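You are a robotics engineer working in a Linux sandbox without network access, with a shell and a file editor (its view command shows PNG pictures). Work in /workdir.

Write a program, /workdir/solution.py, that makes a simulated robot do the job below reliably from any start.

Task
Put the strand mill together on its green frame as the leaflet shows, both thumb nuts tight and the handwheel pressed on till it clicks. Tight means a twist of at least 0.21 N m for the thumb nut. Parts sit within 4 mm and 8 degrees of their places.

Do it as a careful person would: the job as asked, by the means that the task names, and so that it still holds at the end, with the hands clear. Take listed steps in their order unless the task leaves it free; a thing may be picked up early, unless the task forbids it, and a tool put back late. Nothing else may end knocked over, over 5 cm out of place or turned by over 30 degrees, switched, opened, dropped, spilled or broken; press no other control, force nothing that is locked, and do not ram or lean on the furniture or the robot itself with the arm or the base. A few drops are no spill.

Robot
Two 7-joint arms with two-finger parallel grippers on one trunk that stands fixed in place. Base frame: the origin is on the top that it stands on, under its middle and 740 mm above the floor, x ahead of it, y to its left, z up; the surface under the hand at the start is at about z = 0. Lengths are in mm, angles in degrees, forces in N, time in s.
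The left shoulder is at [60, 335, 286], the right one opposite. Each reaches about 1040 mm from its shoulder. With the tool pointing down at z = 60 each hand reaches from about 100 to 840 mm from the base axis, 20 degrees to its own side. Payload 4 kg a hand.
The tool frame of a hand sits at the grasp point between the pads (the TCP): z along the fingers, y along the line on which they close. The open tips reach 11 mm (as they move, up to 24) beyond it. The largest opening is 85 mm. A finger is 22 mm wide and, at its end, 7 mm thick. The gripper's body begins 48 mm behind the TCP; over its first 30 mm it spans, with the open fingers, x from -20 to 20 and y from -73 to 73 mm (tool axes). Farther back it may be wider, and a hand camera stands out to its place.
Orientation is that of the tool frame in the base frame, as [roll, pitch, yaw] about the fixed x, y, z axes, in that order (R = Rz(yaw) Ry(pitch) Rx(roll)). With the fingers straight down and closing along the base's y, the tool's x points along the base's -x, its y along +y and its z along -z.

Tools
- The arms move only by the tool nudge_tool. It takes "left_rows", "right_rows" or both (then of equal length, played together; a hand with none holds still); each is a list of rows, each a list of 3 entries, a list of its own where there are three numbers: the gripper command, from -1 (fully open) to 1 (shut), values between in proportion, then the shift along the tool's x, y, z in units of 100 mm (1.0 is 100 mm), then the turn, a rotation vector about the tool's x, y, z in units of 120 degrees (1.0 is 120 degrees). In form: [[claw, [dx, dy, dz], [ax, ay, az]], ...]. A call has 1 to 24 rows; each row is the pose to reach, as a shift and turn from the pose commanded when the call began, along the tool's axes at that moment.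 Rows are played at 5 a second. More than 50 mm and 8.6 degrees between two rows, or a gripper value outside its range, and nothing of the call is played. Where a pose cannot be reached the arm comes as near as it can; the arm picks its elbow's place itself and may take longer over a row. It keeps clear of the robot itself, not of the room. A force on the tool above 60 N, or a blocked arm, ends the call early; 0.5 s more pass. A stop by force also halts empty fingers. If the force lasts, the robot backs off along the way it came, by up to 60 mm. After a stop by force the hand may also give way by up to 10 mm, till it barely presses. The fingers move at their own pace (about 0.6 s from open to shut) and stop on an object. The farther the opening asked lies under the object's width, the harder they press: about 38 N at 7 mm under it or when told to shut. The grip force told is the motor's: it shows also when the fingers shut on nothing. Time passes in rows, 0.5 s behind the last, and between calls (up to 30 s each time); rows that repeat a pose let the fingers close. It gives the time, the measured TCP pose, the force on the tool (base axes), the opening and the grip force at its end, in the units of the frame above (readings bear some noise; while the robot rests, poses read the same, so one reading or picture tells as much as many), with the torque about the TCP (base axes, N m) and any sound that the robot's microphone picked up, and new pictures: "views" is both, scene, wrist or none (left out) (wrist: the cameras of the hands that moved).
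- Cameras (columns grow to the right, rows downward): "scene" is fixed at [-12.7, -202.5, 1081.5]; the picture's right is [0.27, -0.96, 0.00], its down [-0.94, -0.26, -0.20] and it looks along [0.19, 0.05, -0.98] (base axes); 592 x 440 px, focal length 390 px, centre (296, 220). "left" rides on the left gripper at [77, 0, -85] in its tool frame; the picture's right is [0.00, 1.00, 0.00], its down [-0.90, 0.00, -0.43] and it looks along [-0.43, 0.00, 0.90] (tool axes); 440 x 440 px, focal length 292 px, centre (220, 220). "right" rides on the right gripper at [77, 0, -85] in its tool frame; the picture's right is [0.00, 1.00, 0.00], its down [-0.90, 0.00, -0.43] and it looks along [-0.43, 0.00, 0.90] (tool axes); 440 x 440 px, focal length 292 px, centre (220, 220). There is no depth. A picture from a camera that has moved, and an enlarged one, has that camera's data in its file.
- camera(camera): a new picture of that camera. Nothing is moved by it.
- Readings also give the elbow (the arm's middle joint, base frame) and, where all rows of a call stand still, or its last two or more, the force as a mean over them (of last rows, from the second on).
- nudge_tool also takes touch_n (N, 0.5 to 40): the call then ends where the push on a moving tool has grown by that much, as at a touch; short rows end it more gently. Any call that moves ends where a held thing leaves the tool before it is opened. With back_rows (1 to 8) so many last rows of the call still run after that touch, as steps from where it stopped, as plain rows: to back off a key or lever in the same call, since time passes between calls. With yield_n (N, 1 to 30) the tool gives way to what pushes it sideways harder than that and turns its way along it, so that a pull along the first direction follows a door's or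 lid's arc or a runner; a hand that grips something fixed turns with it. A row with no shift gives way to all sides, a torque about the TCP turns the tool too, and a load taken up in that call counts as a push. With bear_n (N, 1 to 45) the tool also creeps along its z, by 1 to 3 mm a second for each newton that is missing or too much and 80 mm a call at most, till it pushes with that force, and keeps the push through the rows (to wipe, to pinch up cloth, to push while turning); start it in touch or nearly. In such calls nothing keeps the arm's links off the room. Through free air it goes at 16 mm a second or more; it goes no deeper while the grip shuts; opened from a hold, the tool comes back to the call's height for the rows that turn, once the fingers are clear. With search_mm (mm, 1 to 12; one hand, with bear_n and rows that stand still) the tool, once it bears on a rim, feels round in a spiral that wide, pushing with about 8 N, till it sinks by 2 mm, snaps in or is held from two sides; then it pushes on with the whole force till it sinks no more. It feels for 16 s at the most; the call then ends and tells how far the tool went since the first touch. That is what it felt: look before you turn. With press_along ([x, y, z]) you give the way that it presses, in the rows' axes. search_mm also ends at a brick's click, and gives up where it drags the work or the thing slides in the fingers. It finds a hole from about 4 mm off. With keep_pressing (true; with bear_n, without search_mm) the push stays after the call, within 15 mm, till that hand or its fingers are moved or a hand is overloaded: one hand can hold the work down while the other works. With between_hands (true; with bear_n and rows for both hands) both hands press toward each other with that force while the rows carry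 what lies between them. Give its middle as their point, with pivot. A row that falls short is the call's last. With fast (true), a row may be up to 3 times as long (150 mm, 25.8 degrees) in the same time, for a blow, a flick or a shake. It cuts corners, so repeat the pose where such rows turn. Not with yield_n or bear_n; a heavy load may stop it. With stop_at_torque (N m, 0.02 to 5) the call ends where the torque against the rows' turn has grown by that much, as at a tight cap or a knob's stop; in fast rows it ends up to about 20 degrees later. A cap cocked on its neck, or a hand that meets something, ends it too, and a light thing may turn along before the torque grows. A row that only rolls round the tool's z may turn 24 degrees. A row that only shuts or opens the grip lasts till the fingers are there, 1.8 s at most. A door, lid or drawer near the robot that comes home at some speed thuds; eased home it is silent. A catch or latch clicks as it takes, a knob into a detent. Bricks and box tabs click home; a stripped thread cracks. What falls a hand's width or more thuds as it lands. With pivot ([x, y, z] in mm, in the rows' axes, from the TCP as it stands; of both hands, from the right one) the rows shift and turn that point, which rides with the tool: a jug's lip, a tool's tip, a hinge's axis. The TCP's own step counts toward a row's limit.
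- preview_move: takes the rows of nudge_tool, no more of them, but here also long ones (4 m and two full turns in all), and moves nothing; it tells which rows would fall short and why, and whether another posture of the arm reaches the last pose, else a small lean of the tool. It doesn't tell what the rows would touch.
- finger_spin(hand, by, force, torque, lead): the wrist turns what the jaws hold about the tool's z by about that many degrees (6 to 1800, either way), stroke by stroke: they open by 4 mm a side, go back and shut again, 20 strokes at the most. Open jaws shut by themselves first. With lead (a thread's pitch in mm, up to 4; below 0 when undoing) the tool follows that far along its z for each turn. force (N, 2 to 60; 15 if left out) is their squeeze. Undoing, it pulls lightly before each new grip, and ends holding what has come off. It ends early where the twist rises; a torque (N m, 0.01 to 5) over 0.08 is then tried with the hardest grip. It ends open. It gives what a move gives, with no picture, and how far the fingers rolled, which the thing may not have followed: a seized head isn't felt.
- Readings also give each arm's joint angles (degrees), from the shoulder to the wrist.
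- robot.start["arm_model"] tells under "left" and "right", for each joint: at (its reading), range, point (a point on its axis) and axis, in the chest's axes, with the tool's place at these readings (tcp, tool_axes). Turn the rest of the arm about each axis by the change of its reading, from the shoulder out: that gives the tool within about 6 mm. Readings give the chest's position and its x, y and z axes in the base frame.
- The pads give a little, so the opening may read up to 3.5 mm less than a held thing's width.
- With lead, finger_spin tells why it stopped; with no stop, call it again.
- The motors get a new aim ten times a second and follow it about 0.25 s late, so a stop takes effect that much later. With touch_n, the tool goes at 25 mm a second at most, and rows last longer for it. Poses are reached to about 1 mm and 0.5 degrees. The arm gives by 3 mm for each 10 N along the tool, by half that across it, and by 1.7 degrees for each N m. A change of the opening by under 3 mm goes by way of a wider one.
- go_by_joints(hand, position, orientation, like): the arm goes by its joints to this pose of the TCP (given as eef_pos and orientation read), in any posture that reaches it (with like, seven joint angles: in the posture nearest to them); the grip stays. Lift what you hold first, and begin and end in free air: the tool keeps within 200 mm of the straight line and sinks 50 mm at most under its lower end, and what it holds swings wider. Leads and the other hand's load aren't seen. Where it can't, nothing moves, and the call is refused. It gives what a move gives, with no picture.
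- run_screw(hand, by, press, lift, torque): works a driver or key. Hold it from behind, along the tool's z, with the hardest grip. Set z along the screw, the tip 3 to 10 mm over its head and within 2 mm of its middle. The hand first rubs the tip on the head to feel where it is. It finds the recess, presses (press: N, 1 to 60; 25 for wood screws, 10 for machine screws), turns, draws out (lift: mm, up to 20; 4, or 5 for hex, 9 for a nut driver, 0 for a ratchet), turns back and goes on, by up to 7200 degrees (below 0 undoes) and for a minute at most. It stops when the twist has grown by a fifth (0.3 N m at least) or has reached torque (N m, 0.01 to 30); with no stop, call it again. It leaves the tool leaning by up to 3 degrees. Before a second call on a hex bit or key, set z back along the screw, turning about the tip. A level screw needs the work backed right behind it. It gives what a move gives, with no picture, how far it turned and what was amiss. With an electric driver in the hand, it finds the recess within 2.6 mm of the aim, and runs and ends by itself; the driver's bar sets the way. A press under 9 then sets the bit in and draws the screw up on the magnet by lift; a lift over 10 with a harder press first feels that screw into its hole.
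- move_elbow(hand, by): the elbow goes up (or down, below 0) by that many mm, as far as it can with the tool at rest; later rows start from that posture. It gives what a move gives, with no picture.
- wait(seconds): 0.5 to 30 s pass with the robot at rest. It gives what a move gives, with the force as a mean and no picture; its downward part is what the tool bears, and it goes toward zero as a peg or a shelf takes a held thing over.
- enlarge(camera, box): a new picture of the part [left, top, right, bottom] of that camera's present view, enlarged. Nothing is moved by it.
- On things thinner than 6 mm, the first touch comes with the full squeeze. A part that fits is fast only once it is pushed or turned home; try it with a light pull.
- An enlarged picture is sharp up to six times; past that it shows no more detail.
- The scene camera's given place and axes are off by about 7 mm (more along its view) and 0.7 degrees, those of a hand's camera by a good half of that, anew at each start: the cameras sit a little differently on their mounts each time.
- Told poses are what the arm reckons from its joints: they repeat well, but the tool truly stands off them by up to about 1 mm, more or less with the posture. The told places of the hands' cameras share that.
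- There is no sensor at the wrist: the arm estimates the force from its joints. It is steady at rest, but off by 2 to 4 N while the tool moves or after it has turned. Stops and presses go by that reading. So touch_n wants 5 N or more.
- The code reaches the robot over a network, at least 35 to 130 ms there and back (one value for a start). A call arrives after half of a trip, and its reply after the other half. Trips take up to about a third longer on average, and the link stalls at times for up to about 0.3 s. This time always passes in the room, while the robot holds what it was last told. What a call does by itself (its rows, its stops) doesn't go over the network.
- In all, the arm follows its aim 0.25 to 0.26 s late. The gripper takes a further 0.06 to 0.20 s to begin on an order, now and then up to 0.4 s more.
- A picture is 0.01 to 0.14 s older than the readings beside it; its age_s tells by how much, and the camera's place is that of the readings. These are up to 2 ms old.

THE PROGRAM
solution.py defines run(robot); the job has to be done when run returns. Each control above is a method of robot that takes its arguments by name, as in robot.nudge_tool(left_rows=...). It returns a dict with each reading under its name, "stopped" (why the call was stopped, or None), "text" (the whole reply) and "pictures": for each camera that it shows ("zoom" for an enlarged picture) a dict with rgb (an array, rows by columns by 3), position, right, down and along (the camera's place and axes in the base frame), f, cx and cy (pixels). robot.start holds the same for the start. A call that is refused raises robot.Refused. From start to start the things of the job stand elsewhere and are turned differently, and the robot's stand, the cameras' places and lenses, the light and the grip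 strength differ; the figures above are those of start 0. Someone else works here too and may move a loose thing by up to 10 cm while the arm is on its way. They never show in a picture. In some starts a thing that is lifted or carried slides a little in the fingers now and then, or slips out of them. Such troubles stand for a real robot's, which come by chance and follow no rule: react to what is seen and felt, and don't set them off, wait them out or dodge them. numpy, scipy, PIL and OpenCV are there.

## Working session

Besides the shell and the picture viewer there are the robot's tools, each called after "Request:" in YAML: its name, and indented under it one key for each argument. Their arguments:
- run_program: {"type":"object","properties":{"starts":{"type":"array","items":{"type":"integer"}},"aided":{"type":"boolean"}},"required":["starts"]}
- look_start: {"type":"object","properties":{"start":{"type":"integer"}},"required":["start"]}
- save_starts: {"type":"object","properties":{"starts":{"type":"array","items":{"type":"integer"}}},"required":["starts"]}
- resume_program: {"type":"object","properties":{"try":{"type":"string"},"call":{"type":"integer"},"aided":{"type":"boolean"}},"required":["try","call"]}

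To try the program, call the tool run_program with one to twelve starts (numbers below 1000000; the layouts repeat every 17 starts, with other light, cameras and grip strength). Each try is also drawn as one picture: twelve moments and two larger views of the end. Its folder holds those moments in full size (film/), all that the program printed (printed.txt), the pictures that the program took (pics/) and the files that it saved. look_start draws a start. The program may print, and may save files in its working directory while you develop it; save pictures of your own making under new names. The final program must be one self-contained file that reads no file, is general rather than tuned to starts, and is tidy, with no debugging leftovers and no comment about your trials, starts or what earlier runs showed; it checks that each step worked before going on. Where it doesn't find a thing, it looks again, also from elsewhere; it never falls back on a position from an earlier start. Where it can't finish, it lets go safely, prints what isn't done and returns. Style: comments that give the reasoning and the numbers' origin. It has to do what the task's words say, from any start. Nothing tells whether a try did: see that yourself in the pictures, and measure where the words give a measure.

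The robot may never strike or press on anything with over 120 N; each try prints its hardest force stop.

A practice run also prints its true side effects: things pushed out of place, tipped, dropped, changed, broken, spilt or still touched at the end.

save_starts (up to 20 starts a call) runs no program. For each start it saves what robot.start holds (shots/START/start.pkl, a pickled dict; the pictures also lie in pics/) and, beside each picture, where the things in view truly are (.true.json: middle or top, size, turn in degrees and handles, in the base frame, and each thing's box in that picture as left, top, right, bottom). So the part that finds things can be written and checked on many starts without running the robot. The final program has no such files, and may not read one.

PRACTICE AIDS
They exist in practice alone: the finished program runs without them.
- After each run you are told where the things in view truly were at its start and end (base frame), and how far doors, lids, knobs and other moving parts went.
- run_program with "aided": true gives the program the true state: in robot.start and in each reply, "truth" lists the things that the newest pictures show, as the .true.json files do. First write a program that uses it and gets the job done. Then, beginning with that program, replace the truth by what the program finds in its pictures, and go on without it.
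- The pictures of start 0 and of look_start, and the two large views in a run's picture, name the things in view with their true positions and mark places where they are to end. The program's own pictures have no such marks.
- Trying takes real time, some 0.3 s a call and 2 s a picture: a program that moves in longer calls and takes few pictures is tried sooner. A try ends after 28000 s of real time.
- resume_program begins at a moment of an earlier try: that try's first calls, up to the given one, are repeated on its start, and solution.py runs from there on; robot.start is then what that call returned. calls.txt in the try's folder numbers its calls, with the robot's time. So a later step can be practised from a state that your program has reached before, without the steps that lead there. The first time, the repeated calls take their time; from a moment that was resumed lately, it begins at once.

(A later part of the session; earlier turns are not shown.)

Request:
run_program:
  starts: [24,25,26,44,28,29,30,31,32,33,34,38]

```text
start 24: the program ran to its end; ended at 1570 s after 560 calls; force stops 0; side effects: none; picture: runs/028_start24/film.png
truly, at the start (base frame, mm): brass bearing block middle [149.0, 122.0, 8.0], turned -66.0 degrees; black spacer block middle [376.0, 69.0, 26.0], turned 94.0 degrees; brass bearing block middle [280.0, 209.0, 18.0], turned -82.0 degrees; brass bearing block middle [194.0, -124.0, 14.0], turned 96.0 degrees; black spacer block middle [462.0, 332.0, 16.0], turned -106.0 degrees; brass bearing block middle [380.0, 223.0, 18.0], turned -82.0 degrees; top plate middle [429.0, -70.0, 15.0], turned -84.0 degrees; silver grooved roller middle [212.0, -338.0, 32.0], turned 12.0 degrees; white grooved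 roller middle [277.0, -319.0, 32.0], turned 5.0 degrees; thumb nut middle [290.0, -71.0, 18.0], turned -137.0 degrees; thumb nut middle [450.0, -235.0, 8.0], turned 134.0 degrees; red handwheel middle [365.0, -396.0, 38.0], turned -172.0 degrees; block board middle [339.0, 147.0, 5.0], turned -82.0 degrees; mill leaflet middle [624.0, -70.0, 133.0], turned -87.0 degrees; roller board middle [286.0, -327.0, 17.0], turned -82.0 degrees; window lid middle [465.0, -575.0, 17.0], turned -90.0 degrees
truly, at the end (base frame, mm): brass bearing block middle [270.0, -160.0, 42.0], turned -90.0 degrees; black spacer block middle [270.0, -20.0, 64.0], turned -90.0 degrees; brass bearing block middle [270.0, -20.0, 87.0], turned -90.0 degrees; brass bearing block middle [270.0, -20.0, 42.0], turned -90.0 degrees; black spacer block middle [270.0, -160.0, 64.0], turned 90.0 degrees; brass bearing block middle [269.0, -160.0, 87.0], turned -90.0 degrees; top plate middle [271.0, -89.0, 109.0], turned 90.0 degrees; silver grooved roller middle [270.0, -98.0, 49.0], turned 179.0 degrees; white grooved roller middle [270.0, -91.0, 80.0], turned 180.0 degrees; thumb nut middle [246.0, -20.0, 109.0], turned 70.0 degrees; thumb nut middle [294.0, -160.0, 109.0], turned 119.0 degrees; red handwheel middle [270.0, -196.0, 49.0], turned 180.0 degrees; gold divider middle [219.0, -575.0, 22.0], turned -90.0 degrees; gold divider middle [255.0, -575.0, 22.0], turned -90.0 degrees; gold divider middle [291.0, -575.0, 22.0], turned -90.0 degrees; gold divider middle [327.0, -575.0, 22.0], turned -90.0 degrees
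looking round: done
left lower bearing block: the fingers did not close squarely on the thumb nut
left lower bearing block: the thumb nut no longer lies where it did
left lower bearing block: done
right lower bearing block: done
silver roller: done
left spacer block: done
right spacer block: done
white roller: done
left upper bearing block: done
right upper bearing block: done
top plate: done
left thumb nut: done
right thumb nut: done
handwheel: done
hands clear: done
The strand mill is together.

start 25: the program ran to its end; ended at 1485 s after 524 calls; force stops 0; side effects: none; picture: runs/028_start25/film.png
truly, at the start (base frame, mm): brass bearing block middle [201.0, 38.0, 8.0], turned -14.0 degrees; black spacer block middle [161.0, -119.0, 16.0], turned -177.0 degrees; brass bearing block middle [304.0, 238.0, 18.0], turned -93.0 degrees; brass bearing block middle [208.0, 321.0, 8.0], turned 56.0 degrees; black spacer block middle [278.0, -88.0, 26.0], turned 152.0 degrees; brass bearing block middle [404.0, 233.0, 18.0], turned -93.0 degrees; top plate middle [397.0, -124.0, 15.0], turned -84.0 degrees; silver grooved roller middle [200.0, -343.0, 32.0], turned 4.0 degrees; white grooved roller middle [267.0, -334.0, 32.0], turned -3.0 degrees; thumb nut middle [525.0, -336.0, 8.0], turned 104.0 degrees; red handwheel middle [344.0, -423.0, 38.0], turned -180.0 degrees; mill leaflet middle [603.0, -53.0, 133.0], turned -95.0 degrees; roller board middle [275.0, -344.0, 17.0], turned -90.0 degrees; block board middle [350.0, 166.0, 5.0], turned -93.0 degrees; window lid middle [465.0, -575.0, 17.0], turned -90.0 degrees
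truly, at the end (base frame, mm): brass bearing block middle [270.0, -20.0, 42.0], turned -90.0 degrees; black spacer block middle [271.0, -160.0, 64.0], turned -90.0 degrees; brass bearing block middle [270.0, -19.0, 87.0], turned -90.0 degrees; brass bearing block middle [270.0, -160.0, 42.0], turned 90.0 degrees; black spacer block middle [270.0, -20.0, 64.0], turned 90.0 degrees; brass bearing block middle [270.0, -160.0, 87.0], turned -90.0 degrees; top plate middle [270.0, -89.0, 109.0], turned -90.0 degrees; thumb nut middle [294.0, -160.0, 109.0], turned 152.0 degrees; thumb nut middle [246.0, -20.0, 109.0], turned 14.0 degrees; red handwheel middle [271.0, -196.0, 49.0], turned 178.0 degrees; gold divider middle [219.0, -575.0, 22.0], turned -90.0 degrees; gold divider middle [255.0, -575.0, 22.0], turned -90.0 degrees; gold divider middle [291.0, -575.0, 22.0], turned -90.0 degrees; gold divider middle [327.0, -575.0, 22.0], turned -90.0 degrees; divider rack middle [273.0, -575.0, 9.0], turned -90.0 degrees; red gift box middle [305.0, -805.0, 26.0], turned -90.0 degrees
looking round: done
left lower bearing block: done
right lower bearing block: done
silver roller: done
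left spacer block: done
right spacer block: done
white roller: done
left upper bearing block: done
right upper bearing block: done
top plate: done
left thumb nut: done
right thumb nut: done
handwheel: done
hands clear: done
The strand mill is together.

start 26: the program ran to its end; ended at 1565 s after 543 calls; force stops 0; side effects: none; picture: runs/028_start26/film.png
truly, at the start (base frame, mm): brass bearing block middle [139.0, -20.0, 8.0], turned 103.0 degrees; black spacer block middle [126.0, 183.0, 16.0], turned 135.0 degrees; brass bearing block middle [263.0, 270.0, 18.0], turned -98.0 degrees; brass bearing block middle [207.0, 357.0, 8.0], turned 129.0 degrees; black spacer block middle [310.0, -51.0, 26.0], turned -86.0 degrees; brass bearing block middle [362.0, 256.0, 18.0], turned -98.0 degrees; top plate middle [130.0, -149.0, 15.0], turned 74.0 degrees; silver grooved roller middle [230.0, -280.0, 32.0], turned 1.0 degrees; white grooved roller middle [298.0, -273.0, 32.0], turned -6.0 degrees; thumb nut middle [223.0, 94.0, 11.0], turned -1.0 degrees; thumb nut middle [446.0, -286.0, 8.0], turned -155.0 degrees; red handwheel middle [371.0, -366.0, 38.0], turned 178.0 degrees; mill leaflet middle [606.0, -72.0, 133.0], turned -86.0 degrees; block board middle [303.0, 193.0, 5.0], turned -98.0 degrees; roller board middle [305.0, -284.0, 17.0], turned -92.0 degrees
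truly, at the end (base frame, mm): brass bearing block middle [270.0, 30.0, 42.0], turned -90.0 degrees; black spacer block middle [270.0, -110.0, 64.0], turned -90.0 degrees; brass bearing block middle [270.0, 31.0, 87.0], turned -90.0 degrees; black spacer block middle [270.0, 30.0, 64.0], turned -90.0 degrees; brass bearing block middle [270.0, -110.0, 87.0], turned -90.0 degrees; top plate middle [271.0, -40.0, 109.0], turned -90.0 degrees; silver grooved roller middle [270.0, -48.0, 49.0], turned 1.0 degrees; white grooved roller middle [270.0, -40.0, 80.0], turned -180.0 degrees; thumb nut middle [246.0, 30.0, 109.0], turned -78.0 degrees; thumb nut middle [294.0, -110.0, 109.0], turned -26.0 degrees; red handwheel middle [271.0, -146.0, 49.0], turned -180.0 degrees; gold divider middle [219.0, -525.0, 22.0], turned -90.0 degrees; gold divider middle [255.0, -525.0, 22.0], turned -90.0 degrees; gold divider middle [291.0, -525.0, 22.0], turned -90.0 degrees; gold divider middle [327.0, -525.0, 22.0], turned -90.0 degrees; red gift box middle [305.0, -755.0, 26.0], turned -90.0 degrees
looking round: done
left lower bearing block: done
right lower bearing block: done
silver roller: done
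left spacer block: done
right spacer block: done
white roller: done
left upper bearing block: done
right upper bearing block: done
top plate: the fingers did not close squarely on the top plate
top plate: the top plate cannot be made out where it lay
top plate: done
left thumb nut: done
right thumb nut: done
handwheel: done
hands clear: done
The strand mill is together.

start 44: the program ran to its end; ended at 1480 s after 530 calls; force stops 0; side effects: none; picture: runs/028_start44/film.png
truly, at the start (base frame, mm): brass bearing block middle [137.0, 137.0, 8.0], turned 84.0 degrees; black spacer block middle [445.0, 469.0, 16.0], turned 77.0 degrees; brass bearing block middle [244.0, 401.0, 18.0], turned -88.0 degrees; brass bearing block middle [376.0, 233.0, 17.0], turned 130.0 degrees; black spacer block middle [217.0, 492.0, 16.0], turned -46.0 degrees; brass bearing block middle [344.0, 405.0, 18.0], turned -88.0 degrees; top plate middle [404.0, 63.0, 15.0], turned -94.0 degrees; silver grooved roller middle [137.0, -154.0, 32.0], turned 12.0 degrees; white grooved roller middle [202.0, -135.0, 32.0], turned 6.0 degrees; thumb nut middle [267.0, 218.0, 14.0], turned 0.0 degrees; thumb nut middle [392.0, -234.0, 8.0], turned -64.0 degrees; red handwheel middle [291.0, -211.0, 38.0], turned -171.0 degrees; block board middle [296.0, 333.0, 5.0], turned -88.0 degrees; mill leaflet middle [601.0, 188.0, 133.0], turned -93.0 degrees; roller board middle [211.0, -143.0, 17.0], turned -81.0 degrees
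truly, at the end (base frame, mm): brass bearing block middle [270.0, 40.0, 42.0], turned 90.0 degrees; black spacer block middle [271.0, 40.0, 64.0], turned 90.0 degrees; black spacer block middle [270.0, 180.0, 64.0], turned -90.0 degrees; brass bearing block middle [270.0, 39.0, 87.0], turned 90.0 degrees; top plate middle [270.0, 111.0, 109.0], turned -90.0 degrees; white grooved roller middle [271.0, 110.0, 80.0], turned -180.0 degrees; thumb nut middle [294.0, 40.0, 109.0], turned 175.0 degrees; thumb nut middle [246.0, 180.0, 109.0], turned -45.0 degrees; red handwheel middle [270.0, 4.0, 49.0], turned 180.0 degrees; red gift box middle [305.0, -605.0, 26.0], turned -90.0 degrees; orange laddu middle [240.0, -764.0, 23.0], turned 90.0 degrees; orange laddu middle [313.0, -764.0, 23.0], turned -129.0 degrees; square steel tray middle [313.0, -837.0, 6.0], turned -90.0 degrees; gold divider middle [219.0, -375.0, 22.0], turned -90.0 degrees; gold divider middle [255.0, -375.0, 22.0], turned -90.0 degrees; gold divider middle [291.0, -375.0, 22.0], turned -90.0 degrees
looking round: done
left lower bearing block: done
right lower bearing block: done
silver roller: done
left spacer block: done
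right spacer block: done
white roller: done
left upper bearing block: done
right upper bearing block: done
top plate: done
left thumb nut: done
right thumb nut: done
handwheel: done
hands clear: done
The strand mill is together.

start 28: the program ran to its end; ended at 1575 s after 545 calls; force stops 0; side effects: none; picture: runs/028_start28/film.png
truly, at the start (base frame, mm): brass bearing block middle [134.0, 80.0, 8.0], turned 47.0 degrees; black spacer block middle [265.0, -26.0, 26.0], turned -178.0 degrees; brass bearing block middle [313.0, 289.0, 18.0], turned -104.0 degrees; brass bearing block middle [274.0, 175.0, 18.0], turned -164.0 degrees; black spacer block middle [364.0, 152.0, 26.0], turned -167.0 degrees; brass bearing block middle [410.0, 264.0, 18.0], turned -104.0 degrees; top plate middle [378.0, -30.0, 15.0], turned 87.0 degrees; silver grooved roller middle [282.0, -271.0, 32.0], turned 12.0 degrees; white grooved roller middle [347.0, -252.0, 32.0], turned 5.0 degrees; thumb nut middle [121.0, -32.0, 8.0], turned 89.0 degrees; thumb nut middle [216.0, -68.0, 18.0], turned 114.0 degrees; red handwheel middle [436.0, -329.0, 38.0], turned -171.0 degrees; mill leaflet middle [605.0, -94.0, 133.0], turned -86.0 degrees; block board middle [344.0, 209.0, 5.0], turned -104.0 degrees; roller board middle [356.0, -261.0, 17.0], turned -81.0 degrees
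truly, at the end (base frame, mm): brass bearing block middle [270.0, -111.0, 42.0], turned -90.0 degrees; black spacer block middle [270.0, -110.0, 64.0], turned 90.0 degrees; brass bearing block middle [270.0, 30.0, 87.0], turned -90.0 degrees; brass bearing block middle [270.0, 30.0, 42.0], turned -90.0 degrees; black spacer block middle [270.0, 30.0, 64.0], turned 90.0 degrees; brass bearing block middle [270.0, -111.0, 87.0], turned -90.0 degrees; top plate middle [270.0, -39.0, 109.0], turned -90.0 degrees; silver grooved roller middle [270.0, -48.0, 49.0], turned 0.0 degrees; white grooved roller middle [270.0, -40.0, 80.0], turned 180.0 degrees; thumb nut middle [246.0, 30.0, 109.0], turned -19.0 degrees; thumb nut middle [294.0, -110.0, 109.0], turned 127.0 degrees; red handwheel middle [269.0, -146.0, 49.0], turned 0.0 degrees; gold divider middle [219.0, -525.0, 22.0], turned -90.0 degrees; gold divider middle [255.0, -525.0, 22.0], turned -90.0 degrees; gold divider middle [291.0, -525.0, 22.0], turned -90.0 degrees; gold divider middle [327.0, -525.0, 22.0], turned -90.0 degrees
looking round: done
left lower bearing block: done
right lower bearing block: done
silver roller: done
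left spacer block: done
right spacer block: done
white roller: done
left upper bearing block: done
right upper bearing block: done
top plate: done
left thumb nut: done
right thumb nut: done
handwheel: done
hands clear: done
The strand mill is together.

start 29: the program ran to its end; ended at 1806 s after 665 calls; force stops 0; side effects: none; picture: runs/028_start29/film.png
truly, at the start (base frame, mm): brass bearing block middle [175.0, 3.0, 8.0], turned 76.0 degrees; black spacer block middle [188.0, 83.0, 16.0], turned -155.0 degrees; brass bearing block middle [206.0, 338.0, 18.0], turned -91.0 degrees; brass bearing block middle [264.0, 209.0, 18.0], turned 110.0 degrees; black spacer block middle [412.0, 305.0, 16.0], turned 106.0 degrees; brass bearing block middle [306.0, 336.0, 18.0], turned -91.0 degrees; top plate middle [421.0, 62.0, 15.0], turned -87.0 degrees; silver grooved roller middle [222.0, -239.0, 32.0], turned 5.0 degrees; white grooved roller middle [289.0, -228.0, 32.0], turned -1.0 degrees; thumb nut middle [152.0, -61.0, 8.0], turned -96.0 degrees; thumb nut middle [366.0, -78.0, 8.0], turned 66.0 degrees; red handwheel middle [368.0, -314.0, 38.0], turned -178.0 degrees; block board middle [255.0, 267.0, 5.0], turned -91.0 degrees; mill leaflet middle [609.0, 31.0, 133.0], turned -94.0 degrees; roller board middle [297.0, -237.0, 17.0], turned -88.0 degrees
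truly, at the end (base frame, mm): brass bearing block middle [270.0, 80.0, 42.0], turned 90.0 degrees; black spacer block middle [270.0, 80.0, 64.0], turned 90.0 degrees; brass bearing block middle [270.0, -60.0, 87.0], turned -90.0 degrees; brass bearing block middle [271.0, -60.0, 42.0], turned -90.0 degrees; black spacer block middle [271.0, -60.0, 64.0], turned 90.0 degrees; brass bearing block middle [270.0, 80.0, 87.0], turned -90.0 degrees; top plate middle [270.0, 11.0, 109.0], turned 90.0 degrees; silver grooved roller middle [270.0, 2.0, 49.0], turned 0.0 degrees; white grooved roller middle [271.0, 10.0, 80.0], turned 0.0 degrees; thumb nut middle [294.0, -60.0, 109.0], turned 132.0 degrees; thumb nut middle [246.0, 80.0, 109.0], turned 12.0 degrees; red handwheel middle [270.0, -96.0, 49.0], turned 7.0 degrees; red gift box middle [305.0, -705.0, 26.0], turned -90.0 degrees; gold divider middle [219.0, -475.0, 22.0], turned -90.0 degrees; gold divider middle [255.0, -475.0, 22.0], turned -90.0 degrees; gold divider middle [291.0, -475.0, 22.0], turned -90.0 degrees
looking round: done
left lower bearing block: done
right lower bearing block: done
silver roller: done
left spacer block: done
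right spacer block: done
white roller: done
left upper bearing block: done
right upper bearing block: done
top plate: done
left thumb nut: stopped (left hand): the held thing left the tool; the commanded pose is now the measured one
left thumb nut: done
right thumb nut: stopped (right hand): the held thing left the tool; the commanded pose is now the measured one
right thumb nut: go_by_joints was refused: it found no way there; nothing moved
solution.py:256: UserWarning: Gimbal lock detected. Setting third angle to zero since it is not possible to uniquely determine all angles.
  print("%s %s%s (cpu %.0f)" % (what, " ".join(_short(v) for v in values), tag, time.process_time()), file=TRACE["file"], flush=True)
right thumb nut: done
handwheel: done
hands clear: done
The strand mill is together.

start 30: the program ran to its end; ended at 1607 s after 567 calls; force stops 0; side effects: none; picture: runs/028_start30/film.png
truly, at the start (base frame, mm): brass bearing block middle [443.0, 270.0, 8.0], turned 125.0 degrees; black spacer block middle [105.0, -3.0, 16.0], turned -149.0 degrees; brass bearing block middle [207.0, 265.0, 18.0], turned -90.0 degrees; brass bearing block middle [305.0, 76.0, 9.0], turned 115.0 degrees; black spacer block middle [51.0, 151.0, 16.0], turned 15.0 degrees; brass bearing block middle [307.0, 265.0, 18.0], turned -90.0 degrees; top plate middle [375.0, -20.0, 15.0], turned -84.0 degrees; silver grooved roller middle [192.0, -298.0, 32.0], turned 6.0 degrees; white grooved roller middle [258.0, -286.0, 32.0], turned 0.0 degrees; thumb nut middle [413.0, -192.0, 8.0], turned -163.0 degrees; thumb nut middle [67.0, -187.0, 8.0], turned -57.0 degrees; red handwheel middle [339.0, -371.0, 38.0], turned -177.0 degrees; mill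 leaflet middle [565.0, -8.0, 133.0], turned -86.0 degrees; block board middle [257.0, 195.0, 5.0], turned -90.0 degrees; roller board middle [267.0, -295.0, 17.0], turned -87.0 degrees
truly, at the end (base frame, mm): brass bearing block middle [220.0, 29.0, 42.0], turned 90.0 degrees; black spacer block middle [220.0, 30.0, 64.0], turned 90.0 degrees; brass bearing block middle [220.0, -110.0, 42.0], turned -90.0 degrees; black spacer block middle [220.0, -110.0, 64.0], turned 90.0 degrees; brass bearing block middle [220.0, -110.0, 87.0], turned 90.0 degrees; top plate middle [220.0, -41.0, 109.0], turned -90.0 degrees; white grooved roller middle [220.0, -40.0, 80.0], turned 0.0 degrees; thumb nut middle [244.0, -110.0, 109.0], turned 82.0 degrees; thumb nut middle [196.0, 30.0, 109.0], turned -12.0 degrees; red handwheel middle [220.0, -146.0, 49.0], turned 0.0 degrees; gold divider middle [241.0, -525.0, 22.0], turned -90.0 degrees; gold divider middle [205.0, -525.0, 22.0], turned -90.0 degrees; gold divider middle [277.0, -525.0, 22.0], turned -90.0 degrees; gold divider middle [169.0, -525.0, 22.0], turned -90.0 degrees; red gift box middle [255.0, -755.0, 26.0], turned -90.0 degrees; divider rack middle [223.0, -525.0, 9.0], turned -90.0 degrees
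looking round: done
left lower bearing block: done
solution.py:256: UserWarning: Gimbal lock detected. Setting third angle to zero since it is not possible to uniquely determine all angles.
  print("%s %s%s (cpu %.0f)" % (what, " ".join(_short(v) for v in values), tag, time.process_time()), file=TRACE["file"], flush=True)
right lower bearing block: done
silver roller: done
left spacer block: done
right spacer block: done
white roller: done
left upper bearing block: done
right upper bearing block: done
top plate: the top plate no longer lies where it did
top plate: done
left thumb nut: done
right thumb nut: done
handwheel: done
hands clear: done
The strand mill is together.

start 31: the program ran to its end; ended at 1390 s after 467 calls; force stops 0; side effects: none; picture: runs/028_start31/film.png
truly, at the start (base frame, mm): brass bearing block middle [262.0, 145.0, 18.0], turned 119.0 degrees; black spacer block middle [37.0, 144.0, 16.0], turned -12.0 degrees; brass bearing block middle [281.0, 453.0, 18.0], turned -106.0 degrees; brass bearing block middle [114.0, 67.0, 8.0], turned 74.0 degrees; black spacer block middle [251.0, 293.0, 26.0], turned -172.0 degrees; brass bearing block middle [377.0, 426.0, 18.0], turned -106.0 degrees; top plate middle [384.0, 20.0, 15.0], turned -97.0 degrees; silver grooved roller middle [146.0, -158.0, 32.0], turned 4.0 degrees; white grooved roller middle [212.0, -148.0, 32.0], turned -3.0 degrees; thumb nut middle [437.0, 163.0, 8.0], turned -169.0 degrees; thumb nut middle [148.0, 118.0, 8.0], turned -176.0 degrees; red handwheel middle [289.0, -237.0, 38.0], turned -179.0 degrees; mill leaflet middle [608.0, -1.0, 133.0], turned -92.0 degrees; block board middle [310.0, 372.0, 5.0], turned -106.0 degrees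; roller board middle [221.0, -158.0, 17.0], turned -89.0 degrees; window lid middle [465.0, -375.0, 17.0], turned -90.0 degrees
truly, at the end (base frame, mm): black spacer block middle [270.0, 40.0, 64.0], turned -90.0 degrees; brass bearing block middle [270.0, 39.0, 87.0], turned -90.0 degrees; brass bearing block middle [270.0, 40.0, 42.0], turned 90.0 degrees; black spacer block middle [270.0, 181.0, 64.0], turned -90.0 degrees; top plate middle [270.0, 111.0, 109.0], turned 89.0 degrees; white grooved roller middle [270.0, 109.0, 80.0], turned 0.0 degrees; thumb nut middle [294.0, 40.0, 109.0], turned -22.0 degrees; thumb nut middle [246.0, 180.0, 109.0], turned -129.0 degrees; red handwheel middle [270.0, 5.0, 49.0], turned 0.0 degrees; red gift box middle [305.0, -605.0, 26.0], turned -90.0 degrees; orange laddu middle [240.0, -764.0, 23.0], turned 90.0 degrees; orange laddu middle [313.0, -764.0, 23.0], turned -129.0 degrees; square steel tray middle [313.0, -837.0, 6.0], turned -90.0 degrees; gold divider middle [219.0, -375.0, 22.0], turned -90.0 degrees; gold divider middle [255.0, -375.0, 22.0], turned -90.0 degrees; gold divider middle [291.0, -375.0, 22.0], turned -90.0 degrees
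looking round: done
left lower bearing block: done
right lower bearing block: done
silver roller: done
left spacer block: done
right spacer block: done
white roller: done
left upper bearing block: done
right upper bearing block: done
top plate: done
left thumb nut: done
right thumb nut: done
handwheel: done
hands clear: done
The strand mill is together.

start 32: the program ran to its end; ended at 1509 s after 528 calls; force stops 0; side effects: none; picture: runs/028_start32/film.png
truly, at the start (base frame, mm): brass bearing block middle [96.0, 50.0, 8.0], turned 157.0 degrees; black spacer block middle [107.0, -46.0, 16.0], turned 143.0 degrees; brass bearing block middle [227.0, 333.0, 18.0], turned -82.0 degrees; brass bearing block middle [65.0, 141.0, 8.0], turned 2.0 degrees; black spacer block middle [437.0, 151.0, 16.0], turned 31.0 degrees; brass bearing block middle [326.0, 347.0, 18.0], turned -82.0 degrees; top plate middle [399.0, -5.0, 15.0], turned -73.0 degrees; silver grooved roller middle [258.0, -224.0, 32.0], turned -6.0 degrees; white grooved roller middle [325.0, -226.0, 32.0], turned -12.0 degrees; thumb nut middle [96.0, -155.0, 8.0], turned -142.0 degrees; thumb nut middle [283.0, 9.0, 18.0], turned 82.0 degrees; red handwheel middle [387.0, -326.0, 38.0], turned 171.0 degrees; block board middle [286.0, 271.0, 5.0], turned -82.0 degrees; roller board middle [332.0, -237.0, 17.0], turned -99.0 degrees; mill leaflet middle [609.0, -55.0, 133.0], turned -95.0 degrees
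truly, at the end (base frame, mm): brass bearing block middle [270.0, 80.0, 42.0], turned 90.0 degrees; black spacer block middle [270.0, -59.0, 64.0], turned -90.0 degrees; brass bearing block middle [270.0, 80.0, 87.0], turned -90.0 degrees; brass bearing block middle [270.0, -60.0, 42.0], turned 90.0 degrees; black spacer block middle [270.0, 80.0, 64.0], turned -90.0 degrees; brass bearing block middle [270.0, -61.0, 87.0], turned -90.0 degrees; top plate middle [270.0, 11.0, 109.0], turned -90.0 degrees; silver grooved roller middle [270.0, 2.0, 49.0], turned 0.0 degrees; white grooved roller middle [270.0, 10.0, 80.0], turned 180.0 degrees; thumb nut middle [294.0, -60.0, 109.0], turned 124.0 degrees; thumb nut middle [246.0, 80.0, 109.0], turned 153.0 degrees; red handwheel middle [270.0, -96.0, 49.0], turned -180.0 degrees; red gift box middle [305.0, -705.0, 26.0], turned -90.0 degrees; gold divider middle [219.0, -475.0, 22.0], turned -90.0 degrees; gold divider middle [255.0, -475.0, 22.0], turned -90.0 degrees; gold divider middle [291.0, -475.0, 22.0], turned -90.0 degrees
looking round: done
left lower bearing block: done
right lower bearing block: done
silver roller: done
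left spacer block: done
right spacer block: done
white roller: done
left upper bearing block: stopped in row 3 (right hand): the held thing left the tool; the commanded pose is now the measured one
left upper bearing block: done
right upper bearing block: done
top plate: done
left thumb nut: done
right thumb nut: done
handwheel: done
hands clear: done
The strand mill is together.

start 33: the program ran to its end; ended at 1606 s after 571 calls; force stops 0; side effects: none; picture: runs/028_start33/film.png
truly, at the start (base frame, mm): brass bearing block middle [18.0, 115.0, 8.0], turned 20.0 degrees; black spacer block middle [260.0, 17.0, 26.0], turned -159.0 degrees; brass bearing block middle [233.0, 336.0, 18.0], turned -84.0 degrees; brass bearing block middle [121.0, 61.0, 8.0], turned 65.0 degrees; black spacer block middle [378.0, 125.0, 16.0], turned 82.0 degrees; brass bearing block middle [333.0, 347.0, 18.0], turned -84.0 degrees; top plate middle [388.0, 2.0, 15.0], turned -93.0 degrees; silver grooved roller middle [255.0, -221.0, 32.0], turned 1.0 degrees; white grooved roller middle [323.0, -214.0, 32.0], turned -5.0 degrees; thumb nut middle [426.0, 173.0, 8.0], turned -73.0 degrees; thumb nut middle [42.0, -94.0, 8.0], turned -66.0 degrees; red handwheel middle [396.0, -305.0, 38.0], turned 178.0 degrees; mill leaflet middle [563.0, 20.0, 133.0], turned -89.0 degrees; roller board middle [330.0, -224.0, 17.0], turned -92.0 degrees; block board middle [291.0, 272.0, 5.0], turned -84.0 degrees
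truly, at the end (base frame, mm): brass bearing block middle [270.0, -60.0, 42.0], turned -90.0 degrees; black spacer block middle [270.0, -60.0, 64.0], turned -90.0 degrees; brass bearing block middle [269.0, 80.0, 87.0], turned -90.0 degrees; brass bearing block middle [270.0, 80.0, 42.0], turned -90.0 degrees; black spacer block middle [270.0, 81.0, 64.0], turned 90.0 degrees; brass bearing block middle [270.0, -60.0, 87.0], turned -90.0 degrees; top plate middle [270.0, 11.0, 109.0], turned 90.0 degrees; silver grooved roller middle [270.0, 2.0, 49.0], turned 0.0 degrees; white grooved roller middle [270.0, 10.0, 80.0], turned 0.0 degrees; thumb nut middle [246.0, 80.0, 109.0], turned 62.0 degrees; thumb nut middle [294.0, -60.0, 109.0], turned -55.0 degrees; red handwheel middle [270.0, -96.0, 49.0], turned 180.0 degrees; red gift box middle [305.0, -705.0, 26.0], turned -90.0 degrees; gold divider middle [219.0, -475.0, 22.0], turned -90.0 degrees; gold divider middle [255.0, -475.0, 22.0], turned -90.0 degrees; gold divider middle [291.0, -475.0, 22.0], turned -90.0 degrees
looking round: done
left lower bearing block: the brass bearing block is not seen where it lay
left lower bearing block: the brass bearing block no longer lies where it did
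left lower bearing block: done
right lower bearing block: done
silver roller: the silver roller is not seen where it lay
silver roller: done
left spacer block: done
right spacer block: done
white roller: done
left upper bearing block: done
right upper bearing block: done
top plate: done
left thumb nut: done
right thumb nut: done
handwheel: done
hands clear: done
The strand mill is together.

start 34: the program ran to its end; ended at 1436 s after 487 calls; force stops 0; side effects: none; picture: runs/028_start34/film.png
truly, at the start (base frame, mm): brass bearing block middle [46.0, -202.0, 8.0], turned 177.0 degrees; black spacer block middle [195.0, 176.0, 26.0], turned -56.0 degrees; brass bearing block middle [239.0, 246.0, 18.0], turned -90.0 degrees; brass bearing block middle [364.0, 187.0, 18.0], turned -52.0 degrees; black spacer block middle [154.0, -4.0, 16.0], turned -136.0 degrees; brass bearing block middle [339.0, 247.0, 18.0], turned -90.0 degrees; top plate middle [400.0, -76.0, 15.0], turned -91.0 degrees; silver grooved roller middle [224.0, -351.0, 32.0], turned 4.0 degrees; white grooved roller middle [291.0, -341.0, 32.0], turned -3.0 degrees; thumb nut middle [321.0, -145.0, 18.0], turned 175.0 degrees; thumb nut middle [410.0, -206.0, 8.0], turned 73.0 degrees; red handwheel middle [368.0, -429.0, 38.0], turned -179.0 degrees; block board middle [290.0, 176.0, 5.0], turned -90.0 degrees; mill leaflet middle [581.0, -108.0, 133.0], turned -81.0 degrees; roller board middle [299.0, -351.0, 17.0], turned -89.0 degrees; window lid middle [465.0, -575.0, 17.0], turned -90.0 degrees
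truly, at the end (base frame, mm): brass bearing block middle [270.0, -160.0, 42.0], turned -90.0 degrees; black spacer block middle [271.0, -160.0, 64.0], turned -90.0 degrees; brass bearing block middle [270.0, -20.0, 42.0], turned -90.0 degrees; black spacer block middle [270.0, -21.0, 64.0], turned 90.0 degrees; brass bearing block middle [270.0, -160.0, 87.0], turned 90.0 degrees; top plate middle [271.0, -89.0, 109.0], turned -90.0 degrees; silver grooved roller middle [270.0, -98.0, 49.0], turned 0.0 degrees; white grooved roller middle [270.0, -89.0, 80.0], turned -180.0 degrees; thumb nut middle [246.0, -20.0, 109.0], turned 163.0 degrees; thumb nut middle [294.0, -160.0, 109.0], turned -62.0 degrees; red handwheel middle [270.0, -196.0, 49.0], turned 0.0 degrees; gold divider middle [219.0, -575.0, 22.0], turned -90.0 degrees; gold divider middle [255.0, -575.0, 22.0], turned -90.0 degrees; gold divider middle [291.0, -575.0, 22.0], turned -90.0 degrees; gold divider middle [327.0, -575.0, 22.0], turned -90.0 degrees; divider rack middle [273.0, -575.0, 9.0], turned -90.0 degrees
looking round: done
left lower bearing block: done
right lower bearing block: done
silver roller: done
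left spacer block: done
right spacer block: done
white roller: done
left upper bearing block: done
right upper bearing block: done
top plate: done
left thumb nut: done
right thumb nut: done
handwheel: done
hands clear: done
The strand mill is together.

start 38: the program ran to its end; ended at 1564 s after 534 calls; force stops 0; side effects: none; picture: runs/028_start38/film.png
truly, at the start (base frame, mm): brass bearing block middle [78.0, 99.0, 8.0], turned 166.0 degrees; black spacer block middle [-7.0, 213.0, 16.0], turned 83.0 degrees; brass bearing block middle [225.0, 321.0, 18.0], turned -89.0 degrees; brass bearing block middle [431.0, 277.0, 8.0], turned 174.0 degrees; black spacer block middle [230.0, 193.0, 26.0], turned -12.0 degrees; brass bearing block middle [325.0, 322.0, 18.0], turned -89.0 degrees; top plate middle [347.0, 27.0, 15.0], turned -89.0 degrees; silver grooved roller middle [190.0, -224.0, 32.0], turned 4.0 degrees; white grooved roller middle [257.0, -214.0, 32.0], turned -3.0 degrees; thumb nut middle [404.0, -170.0, 8.0], turned 118.0 degrees; thumb nut middle [109.0, -21.0, 8.0], turned -127.0 degrees; red handwheel middle [334.0, -302.0, 38.0], turned -179.0 degrees; mill leaflet middle [555.0, -89.0, 133.0], turned -93.0 degrees; roller board middle [265.0, -224.0, 17.0], turned -89.0 degrees; block board middle [275.0, 251.0, 5.0], turned -89.0 degrees
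truly, at the end (base frame, mm): brass bearing block middle [220.0, 80.0, 42.0], turned -90.0 degrees; black spacer block middle [220.0, -60.0, 64.0], turned -90.0 degrees; brass bearing block middle [220.0, -60.0, 42.0], turned 90.0 degrees; black spacer block middle [220.0, 81.0, 64.0], turned -90.0 degrees; brass bearing block middle [220.0, -60.0, 87.0], turned -90.0 degrees; top plate middle [220.0, 10.0, 109.0], turned 90.0 degrees; silver grooved roller middle [220.0, 3.0, 49.0], turned 0.0 degrees; white grooved roller middle [220.0, 10.0, 80.0], turned -180.0 degrees; thumb nut middle [244.0, -60.0, 109.0], turned -2.0 degrees; thumb nut middle [196.0, 80.0, 109.0], turned -2.0 degrees; red handwheel middle [220.0, -95.0, 49.0], turned 0.0 degrees; red gift box middle [255.0, -705.0, 26.0], turned -90.0 degrees; gold divider middle [241.0, -475.0, 22.0], turned -90.0 degrees; gold divider middle [205.0, -475.0, 22.0], turned -90.0 degrees; gold divider middle [277.0, -475.0, 22.0], turned -90.0 degrees; gold divider middle [169.0, -475.0, 22.0], turned -90.0 degrees
looking round: done
left lower bearing block: done
right lower bearing block: stopped (left hand): the held thing left the tool; the commanded pose is now the measured one
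right lower bearing block: done
silver roller: done
left spacer block: done
right spacer block: done
white roller: done
left upper bearing block: done
right upper bearing block: done
top plate: stopped (right hand): the held thing left the tool; the commanded pose is now the measured one
top plate: done
left thumb nut: done
right thumb nut: done
handwheel: done
hands clear: done
The strand mill is together.
```

```bash
cd /workdir && ls && wc -l src/*.py && cat build.py && cat src/80_run.py && cat src/11_trace.py && cat dev/main.py
```

```text
build.py
dev
dump.py
ed.py
mkexp.py
mont.py
pics
runs
shots
show.py
solution.py
src
src_024
src_025b
start0
tmp
tr.sh
   229 src/10_geometry.py
    29 src/11_trace.py
   233 src/20_things.py
   369 src/30_vision.py
   279 src/40_arm.py
   416 src/50_bench.py
   213 src/60_grips.py
   349 src/70_job.py
    10 src/80_run.py
  2127 total
import sys,glob,base64,zlib
# build.py [main] [run call]
main=sys.argv[1] if len(sys.argv)>1 else 'main'
s=''.join(open(f).read() for f in sorted(glob.glob('/workdir/src/*.py')))
r=None
if len(sys.argv)>3:
    r=(int(sys.argv[3]),base64.b64encode(zlib.compress(open('/workdir/runs/%s/state_%s.pkl'%(sys.argv[2],sys.argv[3]),'rb').read())).decode())
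open('/workdir/solution.py','w').write(s+'RESUME = %r\n'%(r,)+open('/workdir/dev/%s.py'%main).read())
def run(robot):
    fitter = Fitter(robot)
    if fitter.persist("looking round", fitter.bench.survey):
        for seat in fitter.seats:
            if not fitter.persist(seat.name, fitter.complete, seat):
                break       # each step rests on the one before
    if not fitter.persist("hands clear", fitter.bench.park_both):
        fitter.let_down()
    undone = [seat.name for seat in fitter.seats if not seat.done]
    print(f"NOT DONE: {', '.join(undone)}" if undone else "The strand mill is together.")
import pickle, time
TRACE = {"n": 0, "quiet": {"hypothesis"}, "log": [], "file": None}


def _short(v):
    if isinstance(v, np.ndarray) and v.shape == (4, 4):
        return "<%.1f %.1f %.1f | %.1f %.1f %.1f>" % (*v[:3, 3], *Rotation.from_matrix(v[:3, :3]).as_euler("xyz", degrees=True))
    if isinstance(v, (list, tuple, np.ndarray)):
        return "[" + " ".join(_short(x) for x in v) + "]"
    return "%.2f" % v if isinstance(v, (float, np.floating)) else str(v)


def trace(what, *values, view=None, found=None, **more):
    if what in TRACE["quiet"]:
        return
    tag = ""
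    if view is not None and TRACE["file"]:
        TRACE["n"] += 1
        tag = " #%d" % TRACE["n"]
        d = dict(view.__dict__)
        del d["smooth"]
        d["rgb"] = cv2.imencode(".png", d["rgb"])[1]
        d["covers"] = [s.__dict__ for s in view.covers]
        more = {k: [s.__dict__ for s in v] if k == "others" else v for k, v in more.items()}
        with open("views.pkl", "ab") as f:
            pickle.dump(dict(n=TRACE["n"], what=what, view=d, found=found and (getattr(found[0], "name", "frame"), found[1]), values=values, **more), f)
    print("%s %s%s (cpu %.0f)" % (what, " ".join(_short(v) for v in values), tag, time.process_time()), file=TRACE["file"], flush=True)



class _Pickler(pickle.Pickler):
    def persistent_id(self, o):
        if isinstance(o, Kind): return ("kind", o.name)
        if o is TRACE.get("robot"): return ("robot", 0)
        if isinstance(o, type) and globals().get(o.__name__) is o and o.__name__ != "Rotation": return ("class", o.__name__)
        return None


class _Unpickler(pickle.Unpickler):
    def persistent_load(self, p):
        return {k.name: k for k in KINDS}[p[1]] if p[0] == "kind" else TRACE["robot"] if p[0] == "robot" else globals()[p[1]]


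class _Counted:
    def __init__(self, robot):
        self._r, self.n, self.start, self.Refused = robot, 0, robot.start, robot.Refused

    def __getattr__(self, name):
        def call(**k):
            self.n += 1
            r = getattr(self._r, name)(**k)
            if r.get("stopped") or r.get("heard") or name == "finger_spin":
                trace("call", self.n, name, (r["stopped"] or "").split("; the comm")[0], [l for l in r["text"].split("\n") if not l.startswith(("left", "right", "chest", "clock", "stopped"))])
            return r
        return call


def _save(fitter, name):
    fitter.bench.arms[0].readings.pop("pictures", None)
    with open(name, "wb") as f:
        _Pickler(f).dump(fitter)


_real_run = run


def run(robot):
    TRACE["file"] = open("trace.txt", "w")
    TRACE["robot"] = robot = _Counted(robot)
    _init, _free, _persist, made = Fitter.__init__, Fitter.free_hands, Fitter.persist, []
    def init(self, robot):
        made.append(self)
        if not RESUME:
            return _init(self, robot)
        import base64, io, zlib
        self.__dict__ = _Unpickler(io.BytesIO(zlib.decompress(base64.b64decode(RESUME[1])))).load().__dict__
        robot.n = RESUME[0]
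        for a in self.bench.parts:
            for k, v in Part(a.kind).__dict__.items(): a.__dict__.setdefault(k, v)
        for a, new in zip(self.seats, leaflet_steps()):
            new.part, new.done = a.part, a.done; a.__dict__ = new.__dict__
    def free_hands(self):
        _save(self, "state_%d.pkl" % robot.n)
        trace("try", robot.n)
        _free(self)
    def persist(self, name, step, *a):
        if a and a[0].done or RESUME and name == "looking round":
            return True
        if a: trace("STEP", name, robot.n, self.bench.arms[0].readings["clock"])
        return _persist(self, name, step, *a)
    Fitter.__init__, Fitter.free_hands, Fitter.persist = init, free_hands, persist
    if "experiment" in globals():
        experiment(Fitter(robot), robot)
    else:
        _real_run(robot)
    _save(made[0], "state_%d.pkl" % robot.n)
    trace("END", robot.n, made[0].bench.arms[0].readings["clock"], len([seat for seat in made[0].seats if not seat.done]), "undone")
```

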